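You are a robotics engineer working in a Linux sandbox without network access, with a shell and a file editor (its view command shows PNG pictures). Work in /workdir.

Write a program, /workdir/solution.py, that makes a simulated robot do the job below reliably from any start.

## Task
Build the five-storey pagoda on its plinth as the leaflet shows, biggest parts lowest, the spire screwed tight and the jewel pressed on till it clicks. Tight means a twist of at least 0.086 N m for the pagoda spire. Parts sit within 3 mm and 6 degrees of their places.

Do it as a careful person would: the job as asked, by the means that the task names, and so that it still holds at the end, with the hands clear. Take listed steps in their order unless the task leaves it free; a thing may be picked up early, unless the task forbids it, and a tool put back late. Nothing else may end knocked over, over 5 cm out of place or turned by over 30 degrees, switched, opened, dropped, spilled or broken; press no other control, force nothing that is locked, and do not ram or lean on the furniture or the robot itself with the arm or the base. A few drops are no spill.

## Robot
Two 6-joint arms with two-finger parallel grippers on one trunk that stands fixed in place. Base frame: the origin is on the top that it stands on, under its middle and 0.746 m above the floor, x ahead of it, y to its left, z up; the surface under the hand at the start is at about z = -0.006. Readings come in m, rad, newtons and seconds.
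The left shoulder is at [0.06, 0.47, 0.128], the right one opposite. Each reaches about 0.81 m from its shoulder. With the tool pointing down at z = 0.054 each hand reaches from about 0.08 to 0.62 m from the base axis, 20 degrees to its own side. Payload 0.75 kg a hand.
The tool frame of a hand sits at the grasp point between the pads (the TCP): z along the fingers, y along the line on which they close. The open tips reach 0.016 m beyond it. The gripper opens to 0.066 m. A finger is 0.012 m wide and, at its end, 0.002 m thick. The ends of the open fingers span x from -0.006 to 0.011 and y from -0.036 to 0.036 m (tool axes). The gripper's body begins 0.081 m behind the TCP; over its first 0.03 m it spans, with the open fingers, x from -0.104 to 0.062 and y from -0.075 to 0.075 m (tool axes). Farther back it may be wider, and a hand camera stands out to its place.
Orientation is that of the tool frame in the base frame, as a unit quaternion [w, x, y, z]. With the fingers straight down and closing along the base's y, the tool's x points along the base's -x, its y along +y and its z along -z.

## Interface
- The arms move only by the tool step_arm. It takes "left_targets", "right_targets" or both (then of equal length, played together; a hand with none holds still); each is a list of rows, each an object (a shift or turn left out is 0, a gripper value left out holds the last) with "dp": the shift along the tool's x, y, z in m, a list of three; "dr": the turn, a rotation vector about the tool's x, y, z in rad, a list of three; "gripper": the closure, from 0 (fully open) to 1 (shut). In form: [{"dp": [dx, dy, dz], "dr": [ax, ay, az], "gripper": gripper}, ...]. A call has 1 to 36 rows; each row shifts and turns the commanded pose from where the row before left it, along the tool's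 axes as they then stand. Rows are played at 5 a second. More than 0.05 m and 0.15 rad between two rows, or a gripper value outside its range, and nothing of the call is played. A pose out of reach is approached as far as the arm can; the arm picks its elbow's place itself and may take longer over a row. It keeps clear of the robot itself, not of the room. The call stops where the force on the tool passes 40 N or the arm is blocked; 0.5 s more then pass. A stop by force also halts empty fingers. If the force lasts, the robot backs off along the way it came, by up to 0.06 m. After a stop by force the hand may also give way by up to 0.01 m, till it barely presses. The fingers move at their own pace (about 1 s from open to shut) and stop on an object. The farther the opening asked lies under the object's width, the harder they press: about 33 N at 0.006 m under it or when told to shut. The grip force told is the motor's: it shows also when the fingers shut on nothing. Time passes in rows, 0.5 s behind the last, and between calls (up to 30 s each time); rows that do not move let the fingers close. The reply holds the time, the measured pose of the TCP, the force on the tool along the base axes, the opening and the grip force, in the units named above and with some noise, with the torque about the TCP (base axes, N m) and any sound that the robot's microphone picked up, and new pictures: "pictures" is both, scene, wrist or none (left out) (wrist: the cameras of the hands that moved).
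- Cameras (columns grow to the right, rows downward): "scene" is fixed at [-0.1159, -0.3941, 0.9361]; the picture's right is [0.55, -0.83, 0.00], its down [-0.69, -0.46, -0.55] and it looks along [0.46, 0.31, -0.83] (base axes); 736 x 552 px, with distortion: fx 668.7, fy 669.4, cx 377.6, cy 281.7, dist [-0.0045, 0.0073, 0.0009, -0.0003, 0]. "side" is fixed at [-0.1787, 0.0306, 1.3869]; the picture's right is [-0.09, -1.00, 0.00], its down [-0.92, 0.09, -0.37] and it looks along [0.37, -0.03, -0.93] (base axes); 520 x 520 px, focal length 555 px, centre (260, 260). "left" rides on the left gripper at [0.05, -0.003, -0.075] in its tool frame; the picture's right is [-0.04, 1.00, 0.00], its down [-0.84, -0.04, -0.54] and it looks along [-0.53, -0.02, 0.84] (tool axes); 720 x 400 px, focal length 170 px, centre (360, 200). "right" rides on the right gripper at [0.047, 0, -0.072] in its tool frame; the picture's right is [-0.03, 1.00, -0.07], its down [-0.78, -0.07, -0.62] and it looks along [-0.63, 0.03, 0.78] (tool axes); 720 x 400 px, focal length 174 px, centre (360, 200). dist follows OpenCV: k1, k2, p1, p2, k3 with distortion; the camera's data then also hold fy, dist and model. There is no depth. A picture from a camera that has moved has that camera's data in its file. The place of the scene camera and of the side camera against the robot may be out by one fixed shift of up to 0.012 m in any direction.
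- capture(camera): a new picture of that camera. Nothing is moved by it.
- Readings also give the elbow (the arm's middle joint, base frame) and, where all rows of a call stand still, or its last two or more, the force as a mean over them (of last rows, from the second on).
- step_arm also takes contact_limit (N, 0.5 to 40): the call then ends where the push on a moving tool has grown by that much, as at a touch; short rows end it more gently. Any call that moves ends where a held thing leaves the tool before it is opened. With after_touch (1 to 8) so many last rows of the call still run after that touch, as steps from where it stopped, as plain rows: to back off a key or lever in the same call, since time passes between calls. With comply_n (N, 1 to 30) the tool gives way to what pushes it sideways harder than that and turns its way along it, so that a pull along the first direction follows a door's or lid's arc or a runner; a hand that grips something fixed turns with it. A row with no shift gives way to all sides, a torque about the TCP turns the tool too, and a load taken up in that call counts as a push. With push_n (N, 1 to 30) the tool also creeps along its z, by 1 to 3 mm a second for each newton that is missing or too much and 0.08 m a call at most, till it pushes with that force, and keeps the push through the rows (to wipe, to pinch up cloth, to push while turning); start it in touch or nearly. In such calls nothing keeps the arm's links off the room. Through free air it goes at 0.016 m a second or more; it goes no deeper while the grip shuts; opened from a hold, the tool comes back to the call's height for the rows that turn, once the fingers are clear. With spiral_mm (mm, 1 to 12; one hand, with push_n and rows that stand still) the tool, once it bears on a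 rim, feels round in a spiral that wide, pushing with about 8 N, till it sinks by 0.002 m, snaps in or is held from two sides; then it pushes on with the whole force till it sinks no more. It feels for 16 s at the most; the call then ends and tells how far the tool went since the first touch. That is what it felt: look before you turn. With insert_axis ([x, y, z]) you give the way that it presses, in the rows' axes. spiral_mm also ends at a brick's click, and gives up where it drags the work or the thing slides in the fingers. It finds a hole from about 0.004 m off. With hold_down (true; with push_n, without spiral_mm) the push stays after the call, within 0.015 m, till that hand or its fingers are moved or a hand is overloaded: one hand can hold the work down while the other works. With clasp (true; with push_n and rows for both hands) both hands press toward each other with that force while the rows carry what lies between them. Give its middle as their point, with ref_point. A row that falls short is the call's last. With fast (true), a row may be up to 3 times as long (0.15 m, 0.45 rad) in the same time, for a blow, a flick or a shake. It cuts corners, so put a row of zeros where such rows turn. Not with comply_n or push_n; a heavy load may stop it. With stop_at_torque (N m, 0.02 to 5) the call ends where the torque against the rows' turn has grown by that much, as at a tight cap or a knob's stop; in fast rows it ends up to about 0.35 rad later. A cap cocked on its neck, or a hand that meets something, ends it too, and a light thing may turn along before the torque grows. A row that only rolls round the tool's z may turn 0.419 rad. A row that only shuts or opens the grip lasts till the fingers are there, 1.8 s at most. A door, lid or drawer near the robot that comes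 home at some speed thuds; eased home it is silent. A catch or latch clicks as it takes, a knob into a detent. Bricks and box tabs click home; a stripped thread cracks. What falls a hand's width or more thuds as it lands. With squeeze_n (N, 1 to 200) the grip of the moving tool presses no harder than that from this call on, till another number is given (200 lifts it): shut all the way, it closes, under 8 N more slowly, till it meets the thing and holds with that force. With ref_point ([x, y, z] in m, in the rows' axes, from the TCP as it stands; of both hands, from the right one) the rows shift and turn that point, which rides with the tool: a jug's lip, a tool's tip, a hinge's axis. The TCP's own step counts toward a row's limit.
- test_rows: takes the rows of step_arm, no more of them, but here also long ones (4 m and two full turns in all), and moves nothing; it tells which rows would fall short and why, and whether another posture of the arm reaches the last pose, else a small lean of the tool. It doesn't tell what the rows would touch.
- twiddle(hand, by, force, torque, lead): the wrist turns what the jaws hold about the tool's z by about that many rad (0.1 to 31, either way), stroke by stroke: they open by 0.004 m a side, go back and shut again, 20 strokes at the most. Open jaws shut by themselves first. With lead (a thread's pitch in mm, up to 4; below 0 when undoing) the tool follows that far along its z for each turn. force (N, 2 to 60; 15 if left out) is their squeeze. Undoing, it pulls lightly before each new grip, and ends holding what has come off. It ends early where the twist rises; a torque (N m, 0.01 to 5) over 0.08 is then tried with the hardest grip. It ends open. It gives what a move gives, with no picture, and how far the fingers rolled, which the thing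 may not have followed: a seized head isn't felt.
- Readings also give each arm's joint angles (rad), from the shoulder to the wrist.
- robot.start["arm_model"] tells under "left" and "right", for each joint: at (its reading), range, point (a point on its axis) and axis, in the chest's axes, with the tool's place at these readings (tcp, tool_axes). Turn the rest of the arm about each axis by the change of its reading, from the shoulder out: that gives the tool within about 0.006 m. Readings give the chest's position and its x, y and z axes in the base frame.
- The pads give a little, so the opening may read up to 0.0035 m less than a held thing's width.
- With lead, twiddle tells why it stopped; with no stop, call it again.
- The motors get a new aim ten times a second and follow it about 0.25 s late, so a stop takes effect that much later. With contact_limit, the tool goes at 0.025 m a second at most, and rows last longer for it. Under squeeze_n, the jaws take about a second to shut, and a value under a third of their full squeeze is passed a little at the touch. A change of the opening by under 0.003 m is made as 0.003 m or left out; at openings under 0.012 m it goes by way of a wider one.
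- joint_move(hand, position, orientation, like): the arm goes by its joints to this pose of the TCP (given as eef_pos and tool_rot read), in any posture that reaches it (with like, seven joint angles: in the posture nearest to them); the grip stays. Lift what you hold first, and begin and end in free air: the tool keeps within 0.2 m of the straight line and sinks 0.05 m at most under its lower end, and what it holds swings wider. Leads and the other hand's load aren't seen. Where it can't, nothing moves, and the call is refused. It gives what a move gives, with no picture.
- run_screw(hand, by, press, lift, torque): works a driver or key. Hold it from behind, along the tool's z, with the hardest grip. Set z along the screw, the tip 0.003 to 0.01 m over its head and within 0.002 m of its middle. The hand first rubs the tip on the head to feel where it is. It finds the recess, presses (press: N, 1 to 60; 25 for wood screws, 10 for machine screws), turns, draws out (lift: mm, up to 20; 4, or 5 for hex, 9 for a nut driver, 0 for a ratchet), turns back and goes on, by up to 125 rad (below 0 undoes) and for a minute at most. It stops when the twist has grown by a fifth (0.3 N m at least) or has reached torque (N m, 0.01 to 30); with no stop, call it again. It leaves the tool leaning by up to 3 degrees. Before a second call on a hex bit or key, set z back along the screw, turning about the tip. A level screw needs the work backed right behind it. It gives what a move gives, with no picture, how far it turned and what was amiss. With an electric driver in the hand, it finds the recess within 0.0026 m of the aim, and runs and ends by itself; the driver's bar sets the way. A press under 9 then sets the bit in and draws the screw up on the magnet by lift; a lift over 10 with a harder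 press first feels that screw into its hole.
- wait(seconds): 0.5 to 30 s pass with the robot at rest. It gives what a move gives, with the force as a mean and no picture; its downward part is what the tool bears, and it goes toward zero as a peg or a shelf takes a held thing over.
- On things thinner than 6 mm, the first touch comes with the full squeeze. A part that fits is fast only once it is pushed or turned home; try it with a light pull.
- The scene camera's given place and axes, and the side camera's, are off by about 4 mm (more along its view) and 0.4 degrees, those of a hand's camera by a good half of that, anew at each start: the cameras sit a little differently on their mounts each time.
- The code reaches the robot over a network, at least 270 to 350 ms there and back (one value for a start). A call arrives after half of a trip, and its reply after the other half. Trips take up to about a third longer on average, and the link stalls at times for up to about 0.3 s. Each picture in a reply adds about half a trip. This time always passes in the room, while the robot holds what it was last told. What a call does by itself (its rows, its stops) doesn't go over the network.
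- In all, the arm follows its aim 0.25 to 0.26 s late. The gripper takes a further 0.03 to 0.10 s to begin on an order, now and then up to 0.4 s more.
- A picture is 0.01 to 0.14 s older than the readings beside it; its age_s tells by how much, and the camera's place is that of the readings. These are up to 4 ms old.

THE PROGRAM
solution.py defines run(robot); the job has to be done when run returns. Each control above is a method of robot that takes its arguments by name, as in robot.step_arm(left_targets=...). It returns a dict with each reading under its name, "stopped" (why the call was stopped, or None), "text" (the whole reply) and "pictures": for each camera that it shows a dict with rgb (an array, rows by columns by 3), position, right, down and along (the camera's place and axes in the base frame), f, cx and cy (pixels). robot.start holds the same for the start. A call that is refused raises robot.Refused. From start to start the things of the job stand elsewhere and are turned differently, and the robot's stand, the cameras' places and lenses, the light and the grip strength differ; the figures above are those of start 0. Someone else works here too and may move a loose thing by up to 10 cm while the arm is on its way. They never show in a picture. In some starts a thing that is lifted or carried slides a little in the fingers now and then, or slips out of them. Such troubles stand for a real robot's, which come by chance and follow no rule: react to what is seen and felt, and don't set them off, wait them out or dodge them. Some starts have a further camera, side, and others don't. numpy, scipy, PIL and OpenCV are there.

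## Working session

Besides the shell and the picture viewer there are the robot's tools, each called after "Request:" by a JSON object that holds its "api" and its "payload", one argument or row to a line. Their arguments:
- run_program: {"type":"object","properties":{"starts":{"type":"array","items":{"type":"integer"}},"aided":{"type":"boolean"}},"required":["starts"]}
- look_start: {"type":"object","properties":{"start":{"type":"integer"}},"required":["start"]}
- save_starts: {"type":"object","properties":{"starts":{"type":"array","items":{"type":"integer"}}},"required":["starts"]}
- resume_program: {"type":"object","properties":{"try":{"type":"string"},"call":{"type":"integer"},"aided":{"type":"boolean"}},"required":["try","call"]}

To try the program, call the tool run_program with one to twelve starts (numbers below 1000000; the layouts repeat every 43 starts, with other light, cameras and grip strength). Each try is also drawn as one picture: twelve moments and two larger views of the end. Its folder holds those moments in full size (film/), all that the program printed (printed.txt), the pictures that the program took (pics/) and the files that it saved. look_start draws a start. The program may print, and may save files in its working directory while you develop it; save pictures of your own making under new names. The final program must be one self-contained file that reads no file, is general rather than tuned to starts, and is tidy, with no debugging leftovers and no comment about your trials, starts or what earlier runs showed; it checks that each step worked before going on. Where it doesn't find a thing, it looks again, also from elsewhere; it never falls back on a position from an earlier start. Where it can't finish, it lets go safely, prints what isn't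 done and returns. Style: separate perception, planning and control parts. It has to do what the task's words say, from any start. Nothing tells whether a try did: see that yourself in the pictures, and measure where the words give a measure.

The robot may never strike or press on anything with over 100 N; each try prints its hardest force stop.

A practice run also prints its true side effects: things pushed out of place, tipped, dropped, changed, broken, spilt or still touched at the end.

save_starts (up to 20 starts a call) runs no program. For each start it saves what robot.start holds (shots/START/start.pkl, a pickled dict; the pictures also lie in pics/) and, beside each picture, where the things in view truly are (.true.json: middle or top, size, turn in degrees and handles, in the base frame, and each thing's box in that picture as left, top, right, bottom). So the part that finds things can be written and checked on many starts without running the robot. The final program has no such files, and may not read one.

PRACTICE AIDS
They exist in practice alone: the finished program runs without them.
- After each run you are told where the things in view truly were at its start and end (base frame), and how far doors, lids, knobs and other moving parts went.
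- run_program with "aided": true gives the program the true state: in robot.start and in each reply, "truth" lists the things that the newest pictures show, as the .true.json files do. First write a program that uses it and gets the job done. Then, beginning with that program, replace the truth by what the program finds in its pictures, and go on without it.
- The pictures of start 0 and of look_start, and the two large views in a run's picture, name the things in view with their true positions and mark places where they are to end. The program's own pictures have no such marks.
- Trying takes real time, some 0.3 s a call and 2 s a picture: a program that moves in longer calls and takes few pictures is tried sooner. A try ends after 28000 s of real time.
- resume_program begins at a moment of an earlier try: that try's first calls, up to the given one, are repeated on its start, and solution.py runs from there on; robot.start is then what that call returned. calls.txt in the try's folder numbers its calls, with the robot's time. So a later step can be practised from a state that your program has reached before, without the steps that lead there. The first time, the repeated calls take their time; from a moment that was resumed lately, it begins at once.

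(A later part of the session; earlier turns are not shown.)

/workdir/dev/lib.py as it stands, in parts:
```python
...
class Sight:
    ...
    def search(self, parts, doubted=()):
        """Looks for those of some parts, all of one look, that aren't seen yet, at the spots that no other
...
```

Request:
{"api": "run_program", "payload": {
  "starts": [48,51,59,64,69,74,63,68,70,79,84,44],
  "aided": true
}}

```text
start 48: the program ran to its end; ended at 1719 s after 856 calls; force stops 0; side effects: none; picture: runs/038_start48/film.png
truly, at the start (base frame, m): pagoda plinth middle [0.281, -0.029, 0.013], turned -118.0 degrees; biggest pagoda storey middle [0.166, -0.261, 0.034], turned 46.0 degrees; biggest pagoda roof middle [0.481, 0.274, 0.016], turned -156.0 degrees; big pagoda storey middle [0.395, -0.319, 0.03], turned -153.0 degrees; big pagoda roof middle [0.278, 0.167, 0.016], turned -14.0 degrees; medium pagoda storey middle [0.149, -0.177, 0.023], turned 81.0 degrees; medium pagoda roof middle [0.401, 0.111, 0.016], turned -106.0 degrees; small pagoda storey middle [0.22, -0.342, 0.03], turned 89.0 degrees; small pagoda roof middle [0.245, 0.322, 0.014], turned -88.0 degrees; smallest pagoda storey middle [0.299, -0.309, 0.032], turned -94.0 degrees; smallest pagoda roof middle [0.251, -0.197, 0.016], turned -101.0 degrees; pagoda spire middle [0.426, -0.411, 0.007], turned 169.0 degrees; spire jewel middle [0.107, -0.36, 0.005], turned -126.0 degrees; storey board middle [0.284, -0.274, 0.006], turned -107.0 degrees; roof board middle [0.368, 0.217, 0.002], turned -109.0 degrees
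truly, at the end (base frame, m): pagoda plinth middle [0.28, -0.029, 0.013], turned -118.0 degrees; biggest pagoda storey middle [0.28, -0.029, 0.048], turned 61.0 degrees; biggest pagoda roof middle [0.28, -0.03, 0.058], turned 151.0 degrees; big pagoda storey middle [0.28, -0.03, 0.092], turned -119.0 degrees; big pagoda roof middle [0.28, -0.03, 0.098], turned -27.0 degrees; medium pagoda storey middle [0.28, -0.03, 0.132], turned 63.0 degrees; medium pagoda roof middle [0.28, -0.03, 0.139], turned -118.0 degrees; small pagoda storey middle [0.28, -0.03, 0.173], turned 152.0 degrees; small pagoda roof middle [0.279, -0.03, 0.179], turned 62.0 degrees; smallest pagoda storey middle [0.279, -0.03, 0.215], turned -28.0 degrees; smallest pagoda roof middle [0.28, -0.03, 0.219], turned -29.0 degrees; pagoda spire middle [0.279, -0.03, 0.264], turned -7.0 degrees; spire jewel middle [0.279, -0.03, 0.302], turned 36.0 degrees; storey board middle [0.286, -0.273, 0.006], turned -107.0 degrees; roof board middle [0.368, 0.217, 0.002], turned -109.0 degrees
635 Trying to put the jewel on: the fingers didn't get down to the jewel.
856 The pagoda is built.
856 calls 32 min cpu 72 s 252 MB

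start 51: the program ran to its end; ended at 1554 s after 677 calls; force stops 0; side effects: none; picture: runs/038_start51/film.png
truly, at the start (base frame, m): pagoda plinth middle [0.232, 0.07, 0.011], turned -48.0 degrees; biggest pagoda storey middle [0.17, -0.197, 0.028], turned -4.0 degrees; biggest pagoda roof middle [0.282, 0.241, 0.013], turned 94.0 degrees; big pagoda storey middle [0.424, -0.19, 0.028], turned 63.0 degrees; big pagoda roof middle [0.416, 0.383, 0.013], turned -1.0 degrees; medium pagoda storey middle [0.199, -0.106, 0.028], turned 177.0 degrees; medium pagoda roof middle [0.421, 0.199, 0.013], turned -3.0 degrees; small pagoda storey middle [0.304, -0.098, 0.028], turned -136.0 degrees; small pagoda roof middle [0.238, 0.4, 0.013], turned -131.0 degrees; smallest pagoda storey middle [0.308, -0.237, 0.029], turned -107.0 degrees; smallest pagoda roof middle [0.404, -0.099, 0.013], turned 99.0 degrees; pagoda spire middle [0.299, -0.307, 0.012], turned 1.0 degrees; spire jewel middle [0.2, -0.325, 0.002], turned -71.0 degrees; pagoda leaflet middle [0.603, 0.031, 0.129], turned -97.0 degrees; storey board middle [0.32, -0.177, 0.004], turned -90.0 degrees; roof board middle [0.362, 0.306, 0.0], turned -96.0 degrees
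truly, at the end (base frame, m): pagoda plinth middle [0.232, 0.07, 0.011], turned -48.0 degrees; biggest pagoda storey middle [0.232, 0.07, 0.044], turned -49.0 degrees; biggest pagoda roof middle [0.232, 0.07, 0.054], turned 130.0 degrees; big pagoda storey middle [0.232, 0.07, 0.088], turned 40.0 degrees; big pagoda roof middle [0.232, 0.07, 0.094], turned -49.0 degrees; medium pagoda storey middle [0.232, 0.07, 0.127], turned 130.0 degrees; medium pagoda roof middle [0.232, 0.07, 0.133], turned -49.0 degrees; small pagoda storey middle [0.232, 0.07, 0.166], turned -140.0 degrees; small pagoda roof middle [0.232, 0.07, 0.173], turned -140.0 degrees; smallest pagoda storey middle [0.232, 0.07, 0.207], turned -47.0 degrees; smallest pagoda roof middle [0.232, 0.07, 0.212], turned 129.0 degrees; pagoda spire middle [0.232, 0.07, 0.256], turned 68.0 degrees; spire jewel middle [0.232, 0.07, 0.293], turned -36.0 degrees; roof board middle [0.362, 0.306, 0.0], turned -96.0 degrees; storey board middle [0.32, -0.177, 0.004], turned -90.0 degrees
378 Trying to put the spire on: the spire is not where it was.
677 The pagoda is built.
677 calls 30 min cpu 77 s 247 MB

start 59: the program ran to its end; ended at 1434 s after 608 calls; force stops 0; side effects: none; picture: runs/038_start59/film.png
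truly, at the start (base frame, m): pagoda plinth middle [0.283, -0.034, 0.012], turned 93.0 degrees; biggest pagoda storey middle [0.236, -0.305, 0.033], turned -125.0 degrees; biggest pagoda roof middle [0.423, 0.311, 0.014], turned 75.0 degrees; big pagoda storey middle [0.312, -0.376, 0.029], turned 175.0 degrees; big pagoda roof middle [0.415, 0.165, 0.014], turned 85.0 degrees; medium pagoda storey middle [0.231, -0.214, 0.029], turned -91.0 degrees; medium pagoda roof middle [0.272, 0.197, 0.014], turned -93.0 degrees; small pagoda storey middle [0.287, -0.188, 0.029], turned 23.0 degrees; small pagoda roof middle [0.185, 0.294, 0.011], turned 56.0 degrees; smallest pagoda storey middle [0.298, -0.253, 0.031], turned -153.0 degrees; smallest pagoda roof middle [0.403, -0.194, 0.014], turned -169.0 degrees; pagoda spire middle [0.385, -0.392, 0.013], turned 93.0 degrees; spire jewel middle [0.166, -0.362, 0.003], turned 136.0 degrees; storey board middle [0.325, -0.278, 0.005], turned -94.0 degrees; roof board middle [0.358, 0.254, 0.0], turned -97.0 degrees; pagoda leaflet middle [0.62, -0.005, 0.129], turned -96.0 degrees
truly, at the end (base frame, m): pagoda plinth middle [0.283, -0.034, 0.012], turned 93.0 degrees; biggest pagoda storey middle [0.283, -0.034, 0.047], turned -89.0 degrees; biggest pagoda roof middle [0.283, -0.034, 0.057], turned -89.0 degrees; big pagoda storey middle [0.283, -0.034, 0.092], turned -88.0 degrees; big pagoda roof middle [0.283, -0.034, 0.098], turned 4.0 degrees; medium pagoda storey middle [0.283, -0.034, 0.132], turned 4.0 degrees; medium pagoda roof middle [0.283, -0.034, 0.139], turned -178.0 degrees; small pagoda storey middle [0.283, -0.034, 0.173], turned -174.0 degrees; small pagoda roof middle [0.283, -0.034, 0.179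], turned -85.0 degrees; smallest pagoda storey middle [0.283, -0.035, 0.215], turned -84.0 degrees; smallest pagoda roof middle [0.283, -0.034, 0.22], turned -85.0 degrees; pagoda spire middle [0.283, -0.035, 0.266], turned 72.0 degrees; spire jewel middle [0.283, -0.035, 0.304], turned 46.0 degrees; storey board middle [0.325, -0.277, 0.005], turned -94.0 degrees; roof board middle [0.358, 0.254, 0.001], turned -97.0 degrees
608 The pagoda is built.
608 calls 30 min cpu 57 s 246 MB

start 64: the program ran to its end; ended at 1608 s after 649 calls; force stops 0; side effects: none; picture: runs/038_start64/film.png
truly, at the start (base frame, m): pagoda plinth middle [0.266, 0.024, 0.009], turned -93.0 degrees; biggest pagoda storey middle [0.196, -0.251, 0.03], turned 123.0 degrees; biggest pagoda roof middle [0.485, 0.352, 0.012], turned 12.0 degrees; big pagoda storey middle [0.419, -0.28, 0.022], turned 65.0 degrees; big pagoda roof middle [0.473, 0.192, 0.012], turned 135.0 degrees; medium pagoda storey middle [0.21, -0.132, 0.026], turned 77.0 degrees; medium pagoda roof middle [0.311, 0.181, 0.012], turned 177.0 degrees; small pagoda storey middle [0.284, -0.167, 0.026], turned 157.0 degrees; small pagoda roof middle [0.343, 0.368, 0.012], turned 46.0 degrees; smallest pagoda storey middle [0.265, -0.281, 0.027], turned 79.0 degrees; smallest pagoda roof middle [0.369, -0.138, 0.012], turned -101.0 degrees; pagoda spire middle [0.308, -0.333, 0.01], turned 107.0 degrees; spire jewel middle [0.06, -0.314, 0.001], turned 107.0 degrees; storey board middle [0.28, -0.212, 0.002], turned -104.0 degrees; pagoda leaflet middle [0.59, -0.045, 0.128], turned -106.0 degrees; roof board middle [0.399, 0.263, -0.001], turned -104.0 degrees
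truly, at the end (base frame, m): pagoda plinth middle [0.266, 0.024, 0.009], turned -93.0 degrees; biggest pagoda storey middle [0.266, 0.024, 0.042], turned 176.0 degrees; biggest pagoda roof middle [0.266, 0.024, 0.052], turned 178.0 degrees; big pagoda storey middle [0.266, 0.024, 0.085], turned 88.0 degrees; big pagoda roof middle [0.266, 0.024, 0.091], turned 90.0 degrees; medium pagoda storey middle [0.266, 0.024, 0.123], turned 90.0 degrees; medium pagoda roof middle [0.265, 0.024, 0.129], turned 88.0 degrees; small pagoda storey middle [0.265, 0.025, 0.162], turned 180.0 degrees; small pagoda roof middle [0.265, 0.025, 0.168], turned -1.0 degrees; smallest pagoda storey middle [0.265, 0.025, 0.202], turned 180.0 degrees; smallest pagoda roof middle [0.265, 0.024, 0.207], turned -91.0 degrees; pagoda spire middle [0.265, 0.025, 0.25], turned 145.0 degrees; spire jewel middle [0.265, 0.025, 0.286], turned -79.0 degrees; roof board middle [0.399, 0.263, -0.001], turned -104.0 degrees; storey board middle [0.28, -0.212, 0.002], turned -104.0 degrees
81  put the biggest roof on: the biggest roof slipped out of the fingers.
649 The pagoda is built.
649 calls 33 min cpu 63 s 247 MB

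start 69: the program ran to its end; ended at 1385 s after 562 calls; force stops 0; side effects: none; picture: runs/038_start69/film.png
truly, at the start (base frame, m): pagoda plinth middle [0.362, 0.039, 0.012], turned -107.0 degrees; biggest pagoda storey middle [0.259, -0.268, 0.033], turned 81.0 degrees; biggest pagoda roof middle [0.462, 0.346, 0.015], turned 70.0 degrees; big pagoda storey middle [0.436, -0.237, 0.029], turned -135.0 degrees; big pagoda roof middle [0.448, 0.204, 0.015], turned 79.0 degrees; medium pagoda storey middle [0.293, -0.095, 0.029], turned -92.0 degrees; medium pagoda roof middle [0.301, 0.232, 0.015], turned -89.0 degrees; small pagoda storey middle [0.235, -0.165, 0.029], turned 87.0 degrees; small pagoda roof middle [0.282, 0.389, 0.015], turned -139.0 degrees; smallest pagoda storey middle [0.323, -0.211, 0.03], turned 6.0 degrees; smallest pagoda roof middle [0.383, -0.114, 0.014], turned 88.0 degrees; pagoda spire middle [0.382, -0.39, 0.006], turned -23.0 degrees; spire jewel middle [0.132, -0.337, 0.004], turned 3.0 degrees; storey board middle [0.323, -0.205, 0.005], turned -93.0 degrees; roof board middle [0.381, 0.297, 0.001], turned -99.0 degrees; pagoda leaflet middle [0.624, -0.03, 0.13], turned -99.0 degrees
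truly, at the end (base frame, m): pagoda plinth middle [0.362, 0.039, 0.012], turned -107.0 degrees; biggest pagoda storey middle [0.363, 0.039, 0.046], turned 73.0 degrees; biggest pagoda roof middle [0.362, 0.039, 0.056], turned 72.0 degrees; big pagoda storey middle [0.363, 0.039, 0.089], turned -107.0 degrees; big pagoda roof middle [0.362, 0.039, 0.095], turned 73.0 degrees; medium pagoda storey middle [0.363, 0.039, 0.129], turned -105.0 degrees; medium pagoda roof middle [0.363, 0.039, 0.135], turned -16.0 degrees; small pagoda storey middle [0.363, 0.039, 0.168], turned 166.0 degrees; small pagoda roof middle [0.363, 0.04, 0.174], turned 166.0 degrees; smallest pagoda storey middle [0.363, 0.04, 0.209], turned -15.0 degrees; smallest pagoda roof middle [0.363, 0.039, 0.214], turned 75.0 degrees; pagoda spire middle [0.363, 0.04, 0.258], turned -151.0 degrees; spire jewel middle [0.363, 0.04, 0.295], turned -122.0 degrees; roof board middle [0.381, 0.297, 0.001], turned -99.0 degrees; storey board middle [0.323, -0.205, 0.005], turned -93.0 degrees
562 The pagoda is built.
562 calls 29 min cpu 65 s 248 MB

start 74: the program ran to its end; ended at 2084 s after 773 calls; force stops 0; side effects: none; picture: runs/038_start74/film.png
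truly, at the start (base frame, m): pagoda plinth middle [0.304, 0.106, 0.006], turned -89.0 degrees; biggest pagoda storey middle [0.289, -0.145, 0.028], turned -84.0 degrees; biggest pagoda roof middle [0.446, 0.422, 0.009], turned 16.0 degrees; big pagoda storey middle [0.454, -0.182, 0.024], turned 43.0 degrees; big pagoda roof middle [0.307, 0.289, 0.009], turned -6.0 degrees; medium pagoda storey middle [0.215, -0.08, 0.021], turned 29.0 degrees; medium pagoda roof middle [0.441, 0.271, 0.009], turned 170.0 degrees; small pagoda storey middle [0.288, -0.217, 0.024], turned 172.0 degrees; small pagoda roof middle [0.214, 0.41, 0.006], turned -15.0 degrees; smallest pagoda storey middle [0.364, -0.184, 0.025], turned 46.0 degrees; smallest pagoda roof middle [0.374, -0.056, 0.009], turned 119.0 degrees; pagoda spire middle [0.347, -0.289, 0.0], turned -87.0 degrees; spire jewel middle [0.207, -0.262, -0.002], turned -149.0 degrees; storey board middle [0.369, -0.13, -0.001], turned -87.0 degrees; roof board middle [0.368, 0.354, -0.005], turned -92.0 degrees; pagoda leaflet middle [0.618, 0.109, 0.124], turned -91.0 degrees
truly, at the end (base frame, m): pagoda plinth middle [0.304, 0.106, 0.006], turned -89.0 degrees; biggest pagoda storey middle [0.304, 0.106, 0.041], turned 0.0 degrees; biggest pagoda roof middle [0.305, 0.106, 0.052], turned -90.0 degrees; big pagoda storey middle [0.304, 0.106, 0.086], turned 0.0 degrees; big pagoda roof middle [0.304, 0.106, 0.092], turned -90.0 degrees; medium pagoda storey middle [0.304, 0.106, 0.127], turned 92.0 degrees; medium pagoda roof middle [0.304, 0.106, 0.133], turned 91.0 degrees; small pagoda storey middle [0.304, 0.107, 0.168], turned -89.0 degrees; small pagoda roof middle [0.304, 0.107, 0.174], turned -88.0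 degrees; smallest pagoda storey middle [0.304, 0.107, 0.21], turned 1.0 degrees; smallest pagoda roof middle [0.304, 0.106, 0.215], turned 90.0 degrees; pagoda spire middle [0.304, 0.107, 0.26], turned -158.0 degrees; spire jewel middle [0.304, 0.107, 0.298], turned -77.0 degrees; roof board middle [0.368, 0.354, -0.005], turned -92.0 degrees; storey board middle [0.369, -0.13, -0.001], turned -87.0 degrees
773 The pagoda is built.
773 calls 37 min cpu 126 s 248 MB

start 63: the program ran to its end; ended at 1444 s after 587 calls; force stops 0; side effects: none; picture: runs/038_start63/film.png
truly, at the start (base frame, m): pagoda plinth middle [0.383, 0.018, 0.008], turned 75.0 degrees; biggest pagoda storey middle [0.434, -0.285, 0.029], turned 53.0 degrees; biggest pagoda roof middle [0.319, 0.209, 0.01], turned 84.0 degrees; big pagoda storey middle [0.303, -0.118, 0.025], turned -106.0 degrees; big pagoda roof middle [0.454, 0.324, 0.01], turned -163.0 degrees; medium pagoda storey middle [0.201, -0.104, 0.022], turned -52.0 degrees; medium pagoda roof middle [0.427, -0.135, 0.01], turned 83.0 degrees; small pagoda storey middle [0.344, -0.289, 0.025], turned 5.0 degrees; small pagoda roof middle [0.466, 0.172, 0.01], turned 1.0 degrees; smallest pagoda storey middle [0.346, -0.203, 0.027], turned -150.0 degrees; smallest pagoda roof middle [0.307, 0.344, 0.01], turned 111.0 degrees; pagoda spire middle [0.314, -0.374, 0.002], turned 133.0 degrees; spire jewel middle [0.245, -0.326, 0.007], turned 130.0 degrees; storey board middle [0.338, -0.207, 0.0], turned -98.0 degrees; roof board middle [0.394, 0.265, -0.004], turned -98.0 degrees; pagoda leaflet middle [0.631, -0.034, 0.125], turned -98.0 degrees
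truly, at the end (base frame, m): pagoda plinth middle [0.383, 0.018, 0.008], turned 75.0 degrees; biggest pagoda storey middle [0.383, 0.018, 0.043], turned 74.0 degrees; biggest pagoda roof middle [0.383, 0.018, 0.053], turned -16.0 degrees; big pagoda storey middle [0.383, 0.018, 0.088], turned -107.0 degrees; big pagoda roof middle [0.383, 0.018, 0.094], turned 162.0 degrees; medium pagoda storey middle [0.383, 0.018, 0.129], turned -18.0 degrees; medium pagoda roof middle [0.383, 0.018, 0.135], turned 70.0 degrees; small pagoda storey middle [0.383, 0.018, 0.17], turned -18.0 degrees; small pagoda roof middle [0.383, 0.019, 0.176], turned 72.0 degrees; smallest pagoda storey middle [0.383, 0.018, 0.212], turned 160.0 degrees; smallest pagoda roof middle [0.383, 0.018, 0.217], turned -110.0 degrees; pagoda spire middle [0.383, 0.018, 0.263], turned 145.0 degrees; spire jewel middle [0.383, 0.018, 0.301], turned -137.0 degrees; roof board middle [0.394, 0.265, -0.004], turned -98.0 degrees; storey board middle [0.338, -0.207, 0.0], turned -98.0 degrees
587 The pagoda is built.
587 calls 30 min cpu 57 s 246 MB

start 68: the program ran to its end; ended at 1597 s after 639 calls; force stops 0; side effects: none; picture: runs/038_start68/film.png
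truly, at the start (base frame, m): pagoda plinth middle [0.268, -0.023, 0.009], turned -78.0 degrees; biggest pagoda storey middle [0.281, -0.337, 0.03], turned 33.0 degrees; biggest pagoda roof middle [0.306, 0.324, 0.012], turned -171.0 degrees; big pagoda storey middle [0.528, -0.245, 0.027], turned 44.0 degrees; big pagoda roof middle [0.271, 0.147, 0.012], turned 102.0 degrees; medium pagoda storey middle [0.435, -0.257, 0.027], turned -82.0 degrees; medium pagoda roof middle [0.398, 0.156, 0.012], turned -166.0 degrees; small pagoda storey middle [0.359, -0.132, 0.027], turned 104.0 degrees; small pagoda roof middle [0.115, 0.278, 0.004], turned 173.0 degrees; smallest pagoda storey middle [0.381, -0.186, 0.028], turned -6.0 degrees; smallest pagoda roof middle [0.458, -0.156, 0.012], turned 122.0 degrees; pagoda spire middle [0.419, -0.398, 0.008], turned -30.0 degrees; spire jewel middle [0.352, -0.403, 0.008], turned 22.0 degrees; storey board middle [0.404, -0.246, 0.002], turned -77.0 degrees; roof board middle [0.321, 0.242, -0.002], turned -80.0 degrees; pagoda leaflet middle [0.614, 0.024, 0.127], turned -80.0 degrees
truly, at the end (base frame, m): pagoda plinth middle [0.268, -0.023, 0.009], turned -78.0 degrees; biggest pagoda storey middle [0.268, -0.023, 0.044], turned 101.0 degrees; biggest pagoda roof middle [0.268, -0.023, 0.055], turned 100.0 degrees; big pagoda storey middle [0.269, -0.023, 0.09], turned 101.0 degrees; big pagoda roof middle [0.268, -0.023, 0.096], turned 100.0 degrees; medium pagoda storey middle [0.269, -0.023, 0.131], turned -78.0 degrees; medium pagoda roof middle [0.269, -0.023, 0.137], turned -170.0 degrees; small pagoda storey middle [0.269, -0.024, 0.172], turned -168.0 degrees; small pagoda roof middle [0.269, -0.024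, 0.178], turned -79.0 degrees; smallest pagoda storey middle [0.269, -0.024, 0.214], turned 102.0 degrees; smallest pagoda roof middle [0.269, -0.024, 0.219], turned -169.0 degrees; pagoda spire middle [0.269, -0.024, 0.265], turned 92.0 degrees; spire jewel middle [0.269, -0.024, 0.303], turned -157.0 degrees; roof board middle [0.321, 0.242, -0.002], turned -80.0 degrees; storey board middle [0.404, -0.246, 0.002], turned -77.0 degrees
639 The pagoda is built.
639 calls 33 min cpu 68 s 247 MB

start 70: the program ran to its end; ended at 1347 s after 573 calls; force stops 0; side effects: none; picture: runs/038_start70/film.png
truly, at the start (base frame, m): pagoda plinth middle [0.271, 0.026, 0.005], turned -84.0 degrees; biggest pagoda storey middle [0.175, -0.192, 0.022], turned -160.0 degrees; biggest pagoda roof middle [0.374, 0.416, 0.007], turned 98.0 degrees; big pagoda storey middle [0.348, -0.329, 0.021], turned -127.0 degrees; big pagoda roof middle [0.258, 0.239, 0.007], turned 173.0 degrees; medium pagoda storey middle [0.173, -0.066, 0.018], turned 29.0 degrees; medium pagoda roof middle [0.388, 0.248, 0.007], turned -92.0 degrees; small pagoda storey middle [0.287, -0.109, 0.021], turned -40.0 degrees; small pagoda roof middle [0.378, -0.105, 0.007], turned 9.0 degrees; smallest pagoda storey middle [0.162, -0.291, 0.015], turned 19.0 degrees; smallest pagoda roof middle [0.194, 0.372, 0.007], turned 133.0 degrees; pagoda spire middle [0.414, -0.336, 0.003], turned -139.0 degrees; spire jewel middle [0.212, -0.328, 0.004], turned -165.0 degrees; storey board middle [0.325, -0.198, -0.002], turned -85.0 degrees; pagoda leaflet middle [0.589, 0.018, 0.123], turned -90.0 degrees; roof board middle [0.313, 0.322, -0.006], turned -87.0 degrees
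truly, at the end (base frame, m): pagoda plinth middle [0.271, 0.026, 0.005], turned -84.0 degrees; biggest pagoda storey middle [0.271, 0.026, 0.038], turned 95.0 degrees; biggest pagoda roof middle [0.271, 0.026, 0.048], turned 5.0 degrees; big pagoda storey middle [0.271, 0.026, 0.081], turned -176.0 degrees; big pagoda roof middle [0.271, 0.026, 0.087], turned 96.0 degrees; medium pagoda storey middle [0.271, 0.026, 0.12], turned 96.0 degrees; medium pagoda roof middle [0.271, 0.026, 0.126], turned -175.0 degrees; small pagoda storey middle [0.271, 0.026, 0.159], turned 6.0 degrees; small pagoda roof middle [0.271, 0.026, 0.165], turned 95.0 degrees; smallest pagoda storey middle [0.271, 0.026, 0.199], turned -174.0 degrees; smallest pagoda roof middle [0.271, 0.026, 0.204], turned 5.0 degrees; pagoda spire middle [0.271, 0.026, 0.247], turned 35.0 degrees; spire jewel middle [0.271, 0.026, 0.284], turned -132.0 degrees; roof board middle [0.313, 0.322, -0.006], turned -87.0 degrees; storey board middle [0.325, -0.198, -0.002], turned -85.0 degrees
573 The pagoda is built.
573 calls 28 min cpu 57 s 249 MB

start 79: the program ran to its end; ended at 1723 s after 696 calls; force stops 0; side effects: none; picture: runs/038_start79/film.png
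truly, at the start (base frame, m): pagoda plinth middle [0.249, 0.074, 0.005], turned 76.0 degrees; biggest pagoda storey middle [0.052, -0.154, 0.023], turned -171.0 degrees; biggest pagoda roof middle [0.403, 0.343, 0.008], turned 84.0 degrees; big pagoda storey middle [0.314, -0.26, 0.02], turned 25.0 degrees; big pagoda roof middle [0.238, 0.233, 0.008], turned -103.0 degrees; medium pagoda storey middle [0.112, -0.092, 0.022], turned 45.0 degrees; medium pagoda roof middle [0.365, 0.211, 0.008], turned 70.0 degrees; small pagoda storey middle [0.172, -0.158, 0.022], turned 172.0 degrees; small pagoda roof middle [0.252, -0.127, 0.007], turned 7.0 degrees; smallest pagoda storey middle [0.177, -0.226, 0.023], turned -95.0 degrees; smallest pagoda roof middle [0.207, 0.378, 0.008], turned -43.0 degrees; pagoda spire middle [0.136, -0.323, 0.006], turned -175.0 degrees; spire jewel middle [0.019, -0.289, -0.003], turned 125.0 degrees; pagoda leaflet middle [0.509, -0.031, 0.123], turned -104.0 degrees; roof board middle [0.321, 0.294, -0.005], turned -105.0 degrees; storey board middle [0.187, -0.195, -0.002], turned -101.0 degrees
truly, at the end (base frame, m): pagoda plinth middle [0.249, 0.074, 0.005], turned 76.0 degrees; biggest pagoda storey middle [0.249, 0.074, 0.038], turned 165.0 degrees; biggest pagoda roof middle [0.249, 0.074, 0.048], turned -13.0 degrees; big pagoda storey middle [0.249, 0.074, 0.081], turned 167.0 degrees; big pagoda roof middle [0.249, 0.074, 0.087], turned 78.0 degrees; medium pagoda storey middle [0.249, 0.074, 0.12], turned -12.0 degrees; medium pagoda roof middle [0.249, 0.074, 0.126], turned -14.0 degrees; small pagoda storey middle [0.249, 0.074, 0.158], turned 168.0 degrees; small pagoda roof middle [0.249, 0.074, 0.165], turned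 -102.0 degrees; smallest pagoda storey middle [0.25, 0.074, 0.199], turned -12.0 degrees; smallest pagoda roof middle [0.249, 0.074, 0.203], turned -102.0 degrees; pagoda spire middle [0.25, 0.074, 0.247], turned -100.0 degrees; spire jewel middle [0.25, 0.074, 0.283], turned -77.0 degrees; roof board middle [0.321, 0.294, -0.005], turned -105.0 degrees; storey board middle [0.187, -0.195, -0.002], turned -101.0 degrees
191 rying to put the big roof on: the big roof slipped out of the fingers.
696 The pagoda is built.
696 calls 35 min cpu 93 s 249 MB

start 84: the program ran to its end; ended at 1691 s after 722 calls; force stops 0; side effects: none; picture: runs/038_start84/film.png
truly, at the start (base frame, m): pagoda plinth middle [0.35, -0.022, 0.006], turned -124.0 degrees; biggest pagoda storey middle [0.258, -0.283, 0.027], turned 149.0 degrees; biggest pagoda roof middle [0.325, 0.354, 0.009], turned 47.0 degrees; big pagoda storey middle [0.527, -0.345, 0.023], turned -1.0 degrees; big pagoda roof middle [0.391, 0.155, 0.009], turned -102.0 degrees; medium pagoda storey middle [0.458, -0.347, 0.023], turned 76.0 degrees; medium pagoda roof middle [0.251, 0.127, 0.009], turned 173.0 degrees; small pagoda storey middle [0.333, -0.184, 0.023], turned -121.0 degrees; small pagoda roof middle [0.195, 0.279, 0.009], turned 64.0 degrees; smallest pagoda storey middle [0.331, -0.278, 0.024], turned 63.0 degrees; smallest pagoda roof middle [0.431, -0.201, 0.008], turned -3.0 degrees; pagoda spire middle [0.544, -0.291, 0.003], turned -68.0 degrees; spire jewel middle [0.234, -0.397, -0.002], turned 83.0 degrees; roof board middle [0.303, 0.225, -0.005], turned -83.0 degrees; storey board middle [0.385, -0.273, -0.001], turned -75.0 degrees; pagoda leaflet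 middle [0.599, 0.039, 0.124], turned -80.0 degrees
truly, at the end (base frame, m): pagoda plinth middle [0.35, -0.022, 0.006], turned -124.0 degrees; biggest pagoda storey middle [0.35, -0.022, 0.04], turned 145.0 degrees; biggest pagoda roof middle [0.35, -0.022, 0.049], turned 54.0 degrees; big pagoda storey middle [0.35, -0.022, 0.083], turned 54.0 degrees; big pagoda roof middle [0.35, -0.021, 0.089], turned -126.0 degrees; medium pagoda storey middle [0.35, -0.021, 0.122], turned 54.0 degrees; medium pagoda roof middle [0.35, -0.021, 0.128], turned -126.0 degrees; small pagoda storey middle [0.35, -0.021, 0.161], turned -126.0 degrees; small pagoda roof middle [0.351, -0.022, 0.167], turned -36.0 degrees; smallest pagoda storey middle [0.35, -0.021, 0.202], turned 56.0 degrees; smallest pagoda roof middle [0.351, -0.021, 0.206], turned 56.0 degrees; pagoda spire middle [0.35, -0.021, 0.25], turned 60.0 degrees; spire jewel middle [0.35, -0.021, 0.287], turned -91.0 degrees; storey board middle [0.386, -0.274, -0.001], turned -75.0 degrees; roof board middle [0.303, 0.225, -0.005], turned -83.0 degrees
434 Trying to put the spire on: the tower is not where it was.
476 Trying to put the spire on: the tower is not where it was.
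722 The pagoda is built.
722 calls 33 min cpu 85 s 249 MB

start 44: the program ran to its end; ended at 1383 s after 590 calls; force stops 0; side effects: none; picture: runs/038_start44/film.png
truly, at the start (base frame, m): pagoda plinth middle [0.317, 0.02, 0.012], turned 87.0 degrees; biggest pagoda storey middle [0.223, -0.207, 0.032], turned -62.0 degrees; biggest pagoda roof middle [0.399, 0.385, 0.015], turned -51.0 degrees; big pagoda storey middle [0.453, -0.253, 0.029], turned 26.0 degrees; big pagoda roof middle [0.276, 0.2, 0.015], turned 92.0 degrees; medium pagoda storey middle [0.258, -0.126, 0.029], turned -87.0 degrees; medium pagoda roof middle [0.411, 0.199, 0.015], turned 166.0 degrees; small pagoda storey middle [0.341, -0.294, 0.029], turned 42.0 degrees; small pagoda roof middle [0.183, 0.353, 0.013], turned 30.0 degrees; smallest pagoda storey middle [0.288, -0.316, 0.03], turned 75.0 degrees; smallest pagoda roof middle [0.391, -0.147, 0.014], turned 20.0 degrees; pagoda spire middle [0.355, -0.365, 0.006], turned -77.0 degrees; spire jewel middle [0.219, -0.37, 0.004], turned 94.0 degrees; storey board middle [0.334, -0.208, 0.005], turned -91.0 degrees; pagoda leaflet middle [0.599, 0.014, 0.13], turned -90.0 degrees; roof board middle [0.341, 0.283, 0.002], turned -91.0 degrees
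truly, at the end (base frame, m): pagoda plinth middle [0.317, 0.02, 0.012], turned 87.0 degrees; biggest pagoda storey middle [0.317, 0.02, 0.046], turned -4.0 degrees; biggest pagoda roof middle [0.317, 0.019, 0.055], turned -94.0 degrees; big pagoda storey middle [0.317, 0.02, 0.088], turned 87.0 degrees; big pagoda roof middle [0.317, 0.02, 0.094], turned -2.0 degrees; medium pagoda storey middle [0.317, 0.02, 0.127], turned -92.0 degrees; medium pagoda roof middle [0.317, 0.02, 0.133], turned 89.0 degrees; small pagoda storey middle [0.317, 0.02, 0.166], turned 89.0 degrees; small pagoda roof middle [0.316, 0.02, 0.172], turned -91.0 degrees; smallest pagoda storey middle [0.316, 0.019, 0.207], turned 179.0 degrees; smallest pagoda roof middle [0.316, 0.019, 0.211], turned -2.0 degrees; pagoda spire middle [0.316, 0.019, 0.255], turned 22.0 degrees; spire jewel middle [0.316, 0.019, 0.291], turned 112.0 degrees; roof board middle [0.341, 0.283, 0.002], turned -91.0 degrees; storey board middle [0.333, -0.208, 0.005], turned -92.0 degrees
590 The pagoda is built.
590 calls 28 min cpu 57 s 249 MB
```

View /workdir/runs/038_start63/film.png

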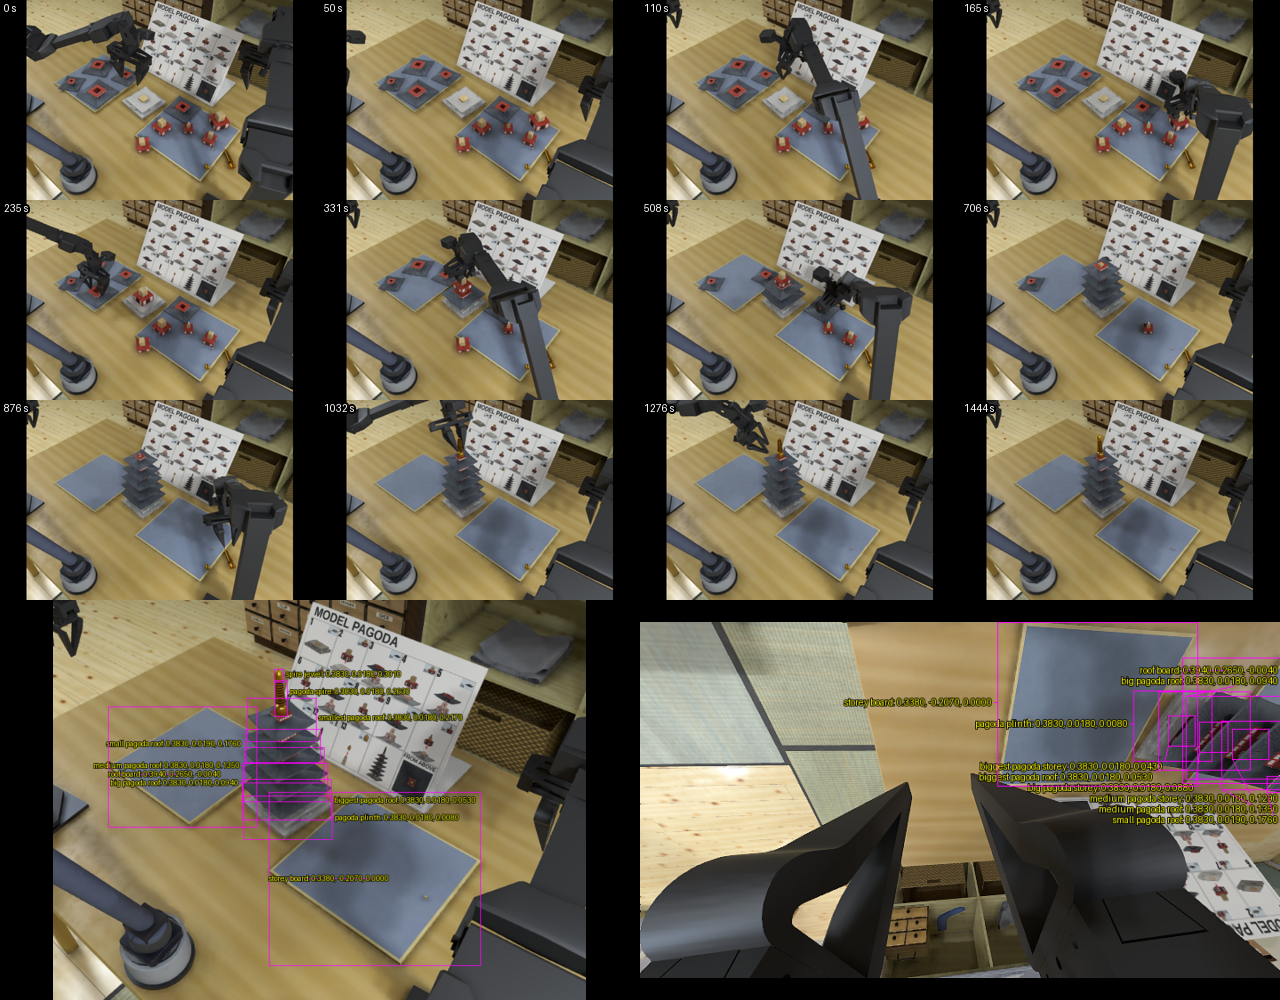

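```bash
cd /workdir
cat > dev/tight.py <<'E'
import glob,re,sys
for d in sorted(glob.glob('/workdir/runs/%s'%sys.argv[1])):
    T={l.split()[0]:l for l in open(d+'/trace.txt') if l[0].isdigit()}; out=[]
    for l in open(d+'/say.txt'):
        w=l.split()
        if len(w)<2: continue
        if w[1]=='stroke':
            t=T[str(int(w[0])-1)]; tz=re.findall(r'\[([^\]]*)\]',t)[3].replace(',',' ').split()[2]; a=abs(float(re.search(r'\[\s*(\S+?)[\s\]]',l)[1]))
            out.append(('L' if a>40 else 's' if a>33 else 'Q')+('!' if 'stopped' in t else '')+(tz[tz.index('.'):] if w[-1]=='True' or 33<a<40 else ''))
        if w[1] in('watch','inspect'):
            g=re.findall(r'[\[(]([^\])]*)[\])]',l); top=eval(g[1]); p=eval(g[2]); est=[float(x) for x in g[0].split()]
            out.append('<%d %d/%d h%s>'%((p[1]-p[0]-top[-2])%360,top[-2],est[-1],w[-1]))
    print(d.split('start')[1],' '.join(out).replace('L L','LL').replace('L L','LL'))
E
python3 dev/tight.py '038*'
```

```text
Traceback (most recent call last):
  File "/workdir/dev/tight.py", line 11, in <module>
    g=re.findall(r'[\[(]([^\])]*)[\])]',l); top=eval(g[1]); p=eval(g[2]); est=[float(x) for x in g[0].split()]
                                                              ~~~~^^^^^^
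  File "<string>", line 1
    87.0, 81.0, [0.222, 0.291
                ^
SyntaxError: '[' was never closed
```

```bash
cd /workdir && sed -i "s/p=eval(g\[2\])/p=eval(g[2]+']')/" dev/tight.py && python3 dev/tight.py '038*' | sed 's/<[^>]*h[12]\.[0-9]>//g'
```

```text
44 L  LL!.01  s.04  s.03 L <34 -8/-8 h0.8> LLLL!.05 <321 -10/-10 h0.4> s.29 <297 -4/-6 h0.1> s.24 Q <294 1/2 h0.1> <293 2/2 h-0.0>
48 L  LLLL <145 -6/-7 h0.8> LLLL!.03 <124 -10/-9 h0.2> s!.06 <118 -9/-9 h-0.0> s.22 Q <111 0/0 h0.1> <111 0/-1 h-0.4>
51 L  LLLL  LLL!.01 <124 -8/-11 h0.5> s!.02 <123 -9/-12 h0.4> s!.04 Q <116 1/-1 h0.3> <115 1/-3 h0.5>
59 L  LLLL  LLL.24 <339 -6/-6 h0.5> s.11 <337 -9/-8 h0.2> s!.13 <337 -9/-8 h0.0> s.11 <337 -10/-9 h0.1> s.15 <336 -9/-8 h0.1> s!.1 Q <336 3/4 h0.1> <336 3/4 h0.2>
63 L!.1  s.05  s.04 L  LLLL  LLL.25 <83 -7/-7 h0.2> s.27 <76 -2/-3 h0.0> s.2 Q <75 -6/-5 h0.1> Q <75 -5/-4 h0.1> <75 -5/-5 h0.2>
64 L  LL!.02  s.01  s.06 L  LLLL <159 -9/-7 h0.5> LLL!.08 <241 -7/-6 h0.0> s!.02 <241 -9/-8 h-0.1> s.25 Q <235 3/3 h-0.1> <235 3/2 h0.0>
68 L  LLLL  LLLL <288 -10/-9 h0.6> L!.17 <176 -5/-6 h0.2> s.1 <177 -10/-8 h0.0> s!.07 <176 -9/-8 h0.2> s.19 <172 -6/-6 h0.1> s.18 <172 -7/-6 h0.0> s.14 <171 -7/-7 h-0.0> s.17 <171 -8/-8 h-0.1> s.18 <171 -6/-5 h-0.0> s.19 <170 -5/-5 h-0.0> s.21 Q <170 0/0 h0.2> <170 0/0 h0.0>
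69 L  LLLL  LLLL <336 -8/-8 h0.8> L!.03 <336 -8/-8 h0.3> s!.11 <323 -7/-7 h0.3> s.21 Q <314 2/0 h0.2> <314 2/1 h0.1>
70 L  LLLL  LLL.2 <123 -2/-3 h0.4> s.18 <124 -9/-8 h-0.1> s!.04 <123 -8/-8 h-0.1> s.18 <119 -7/-7 h-0.2> s!.09 Q <119 0/0 h-0.2> <119 0/-1 h-0.1>
74 L  LLLL  LLLL!.04 <310 -9/-10 h0.2> s.28 <293 -6/-7 h0.0> s.24 Q <291 0/-1 h0.2> <291 0/-2 h0.3>
79 L  LL!.05  s.01  s.01 L  LLLL <332 -9/-9 h0.3> LL!.03 <203 -10/-9 h0.0> s!.06 <199 -8/-7 h-0.1> s.3 Q <182 2/1 h0.3> <182 2/2 h0.2>
84 L  LLLL!.01  s.04 <177 -7/-7 h0.7> s.05 L <14 -7/-7 h0.5> LL!.04 <194 -10/-9 h0.3> s.22 <185 -6/-6 h0.2> s.23 Q!.01 <184 0/1 h0.2> <184 0/0 h0.1>
```

```bash
cd /workdir && grep -h -o "'heard': '[^']*'" runs/03[378]*/trace.txt | sed 's/[0-9.]\+/N/g' | sort | uniq -c; grep -A14 -m1 "STEP square" runs/038_start63/say.txt | cut -c1-170; n=$(grep -m1 "STEP square" runs/038_start63/say.txt | cut -d' ' -f1); awk -v n=$n '$1>n && $1<n+34' runs/038_start63/trace.txt | cut -d' ' -f1,5- | cut -c1-150; grep -h inspect runs/03[78]*/say.txt | grep -v STEP | cut -c1-80
```

```text
     22 'heard': 'snap'
      2 'heard': 'thud'
492 STEP square the storeys up 0 t 1231.8
492 strokes ('left', array([  40.  ,   10.29,  -54.71, -119.71]))
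495 look l ro3:8/27 ro1:8/5 ro0:10/0 sp:8/7 | sp[-2.3 -1.3 -1.9] 0/0
498 settle [-0.9  0.5 -0.5  0.5 -3.4 -2.2] b -3.9
503 stroke [ 8.89 -9.5   3.  ] 0.06 False
506 look l ro4:7/5 ro3:7/2 ro1:8/1 ro0:9/1 sp:8/2 |
506 watch [-1. -3. -3. -3. -5.] [-1, -2, -3, -4, -4, -5, -4, -3, -6, -7] (75.0, 144.0, [0.227, 0.299]) h 0.1
506 STEP square the storeys up 1 t 1258.4
509 look l ro4:8/1 sp:9/1 | sp[-2.2 -0.2 -2. ] 0/0
509 strokes ('left', array([  40.  ,   10.35,  -54.65, -119.65]))
512 look l ro4:7/0 ro3:8/1 ro1:7/0 ro0:10/0 sp:8/1 | sp[-2.2 -0.3 -2. ] 0/0
515 settle [-0.1 -0.4  0.  -4.8 -4.2  1.2] b -3.1
520 stroke [12.21 -9.5   3.  ] 0.06 False
523 look l ro4:7/3 ro3:8/2 ro1:7/0 ro0:10/0 sp:8/2 |
523 watch [-0. -2. -2. -2. -4.] [-1, -1, -3, -3, -3, -5, -3, -3, -5, -5] (75.0, 145.0, [0.227, 0.299]) h 0.1
493 l 1 {} [0.3547, 0.0546, 0.273] [1.3, -1.7, 0.8] [0.0, -0.03, 0.02] 0.0482 0.0 {}
494 l 3 {} [0.3538, 0.0538, 0.2732] [-1.1, 1.0, 0.0] [-0.06, -0.05, 0.0] 0.0482 0.0 {}
495 l 1 {'pictures': 'wrist'} [0.3538, 0.0538, 0.2731] [-0.4, 0.8, -0.4] [-0.07, -0.05, -0.01] 0.0482 0.1 {}
496 l 12 {} [0.3809, 0.0189, 0.259] [-1.7, 3.6, -2.1] [-0.09, -0.06, -0.04] 0.0482 0.1 {}
497 l 4 {} [0.3821, 0.0183, 0.2608] [-2.4, 3.3, -1.5] [-0.05, -0.08, 0.01] 0.0482 0.0 {}
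498 l 2 {} [0.3818, 0.0176, 0.2624] [-2.5, 3.1, -2.3] [-0.1, -0.02, -0.01] 0.0482 0.0 {}
499 l 1 {} [0.3813, 0.0172, 0.2629] [-0.5, 0.0, -0.4] [0.07, 0.14, -0.01] 0.017 33.2 {}
500 l 7 {'stop_at_torque': 0.06} [0.3802, 0.017, 0.2627] [-0.1, 1.3, -0.1] [0.0, -0.02, -0.01] 0.0173 33.3 {}
501 l 8 {'stop_at_torque': 0.06} [0.3814, 0.0174, 0.2627] [-0.4, 0.3, -0.1] [-0.04, -0.06, 0.0] 0.0172 32.8 {}
502 l 5 {'stop_at_torque': 0.06} [0.3811, 0.017, 0.2626] [1.0, -1.6, 3.7] [-0.03, -0.04, 0.01] 0.0172 32.7 {}
503 l 1 {} [0.3803, 0.017, 0.2623] [1.5, -0.6, 0.6] [-0.08, -0.05, 0.01] 0.0452 0.1 {}
504 l 2 {} [0.3805, 0.0176, 0.2619] [1.4, -2.5, 1.2] [0.07, 0.06, -0.02] 0.0452 0.0 {}
505 l 10 {} [0.3548, 0.0535, 0.2732] [2.5, -3.5, 0.7] [0.02, -0.02, -0.01] 0.0452 0.0 {}
506 l 1 {'pictures': 'wrist'} [0.3548, 0.0535, 0.2726] [2.5, -3.5, 1.5] [0.01, -0.05, -0.02] 0.0452 0.0 {}
507 l 28 {} [0.3716, 0.0226, 0.3435] [-1.4, 2.8, -0.6] [0.08, 0.06, 0.06] 0.0452 0.0 {}
508 l 1 {} [0.3719, 0.0216, 0.344] [0.6, -1.7, 2.4] [0.05, 0.03, 0.07] 0.066 0.1 {}
509 l 1 {'pictures': 'wrist'} [0.3719, 0.0216, 0.344] [0.0, -1.1, 2.7] [0.07, 0.07, 0.05] 0.066 0.0 {}
510 l 1 {} [0.3722, 0.0213, 0.343] [-1.5, 4.3, -1.5] [-0.07, -0.04, -0.07] 0.048 0.1 {}
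511 l 26 {} [0.3562, 0.0568, 0.2712] [2.0, -3.1, 1.3] [0.09, 0.08, 0.04] 0.048 0.0 {}
512 l 1 {'pictures': 'wrist'} [0.3562, 0.0568, 0.2712] [2.2, -3.5, 1.4] [0.06, 0.03, 0.01] 0.048 0.0 {}
513 l 12 {} [0.3796, 0.0164, 0.2601] [-1.9, 3.0, -1.5] [-0.09, -0.03, -0.02] 0.048 0.0 {}
514 l 6 {} [0.3809, 0.0165, 0.2604] [-1.8, 3.3, -2.3] [-0.07, -0.1, -0.01] 0.048 0.2 {}
515 l 2 {} [0.3814, 0.0184, 0.2618] [-1.2, 2.1, -1.5] [-0.04, -0.08, 0.0] 0.048 0.2 {}
516 l 1 {} [0.3812, 0.0181, 0.2623] [-1.7, 2.0, -0.4] [-0.05, -0.1, 0.02] 0.0174 33.5 {}
517 l 9 {'stop_at_torque': 0.06} [0.3809, 0.0169, 0.2625] [-1.0, 2.5, -1.0] [-0.05, 0.01, -0.04] 0.017 32.9 {}
518 l 8 {'stop_at_torque': 0.06} [0.3815, 0.0178, 0.2623] [-2.3, 1.7, 0.3] [-0.08, -0.09, 0.05] 0.017 33.4 {}
519 l 5 {'stop_at_torque': 0.06} [0.3812, 0.0173, 0.2622] [0.6, 0.8, 2.1] [-0.13, -0.05, -0.01] 0.017 33.0 {}
520 l 1 {} [0.381, 0.0179, 0.2618] [-0.5, -0.1, -0.3] [-0.12, -0.01, 0.04] 0.045 0.1 {}
521 l 2 {} [0.3811, 0.0178, 0.2617] [0.3, -0.7, 0.3] [0.08, 0.0, 0.02] 0.045 0.1 {}
522 l 10 {} [0.355, 0.0542, 0.2712] [1.7, -4.0, 0.7] [0.08, 0.02, -0.01] 0.045 0.0 {}
523 l 1 {'pictures': 'wrist'} [0.3549, 0.0542, 0.2711] [2.9, -3.9, 0.9] [0.09, 0.02, 0.01] 0.045 0.0 {}
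524 l 24 {} [0.2992, 0.4703, 0.266] [2.4, 0.2, 0.8] [0.0, -0.14, -0.01] 0.045 0.0 {}
525 r 23 {} [0.256, -0.3251, 0.0872] [1.4, -0.2, 2.0] [-0.02, 0.05, 0.02] 0.039 0.1 {}
573 PRINT Not done: put the biggest storey on; put the biggest roof on; put the 
1023 PRINT Not done: put the jewel on; press the jewel till it clicks; inspect t
712 PRINT Not done: put the jewel on; press the jewel till it clicks; inspect th
759 inspect [-0. -0.  1. -0. -0.] [-1, -1, 0, -1, 1, 1, 1, -1, 0, -1] (-74.0, 85
658 inspect [-1.  0.  0.  2. -0.] [-2, -2, -3, -1, -1, -1, 0, 1, -2, -2] (-85.0,
716 inspect [-1. -1.  2. -1. -2.] [-1, -2, -1, -2, 0, 2, 0, -2, 0, -2] (-163.0, 
808 inspect [ 0.  1. -0.  0.  0.] [0, 0, 0, 0, 0, -1, 0, 1, 1, 0] (-101.0, 171.0
696 inspect [-1. -1. -0. -2. -2.] [-1, -1, -1, -1, -1, 0, -1, -2, -1, -2] (-14.0
674 inspect [-1. -1. -1. -1. -2.] [-1, -1, -1, -1, -1, -1, -1, -1, -1, -2] (-100
694 inspect [2. 1. 1. 2. 3.] [0, 1, 1, 1, 3, 1, 3, 2, 3, 2] (-174.0, -103.0, [0.
589 inspect [-0.  2.  3.  2.  2.] [-1, -1, 0, 1, 1, 2, 2, 2, 2, 1] (87.0, 22.0, 
855 inspect [-1.  1. -0. -0. -1.] [-1, -1, -1, 1, 1, 0, 0, 0, 0, -1] (-118.0, -7
676 inspect [-2. -2. -2. -2. -3.] [-1, -2, -2, -1, -2, -1, -2, -2, 1, -3] (-48.0
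607 inspect [-1.  1.  1.  3.  4.] [-2, -2, -1, 1, 1, -1, 3, 2, 3, 2] (93.0, 72.0
586 inspect [-1. -3. -3. -3. -5.] [-1, -1, -2, -3, -3, -5, -3, -3, -5, -5] (75.0
648 inspect [0. 2. 1. 2. 2.] [-1, 1, 1, 3, 3, 1, 3, 2, 3, 2] (-93.0, 145.0, [0.2
638 inspect [-1. -1. -1.  0. -0.] [-1, -2, -1, -2, 0, -2, 0, -1, 0, -1] (-78.0, 
561 inspect [-2. -0.  1.  2.  1.] [0, -1, 0, 0, 2, 1, 3, 3, 2, 2] (-107.0, -151.
572 inspect [-1. -1. -1. -1. -1.] [-1, -1, -2, 0, 0, -1, 0, -1, 0, -1] (-84.0, 3
772 inspect [-2. -1. -0. -0. -2.] [-1, -1, -1, -1, 1, 0, 0, 1, 0, -1] (-89.0, -1
695 inspect [0. 1. 0. 2. 2.] [-1, 1, 1, 2, 2, 0, 2, 2, 2, 2] (76.0, -100.0, [0.2
721 inspect [-1. -1. -1. -1.  0.] [-1, -2, -2, -2, -2, -2, -2, -2, 0, 0] (-124.0
```

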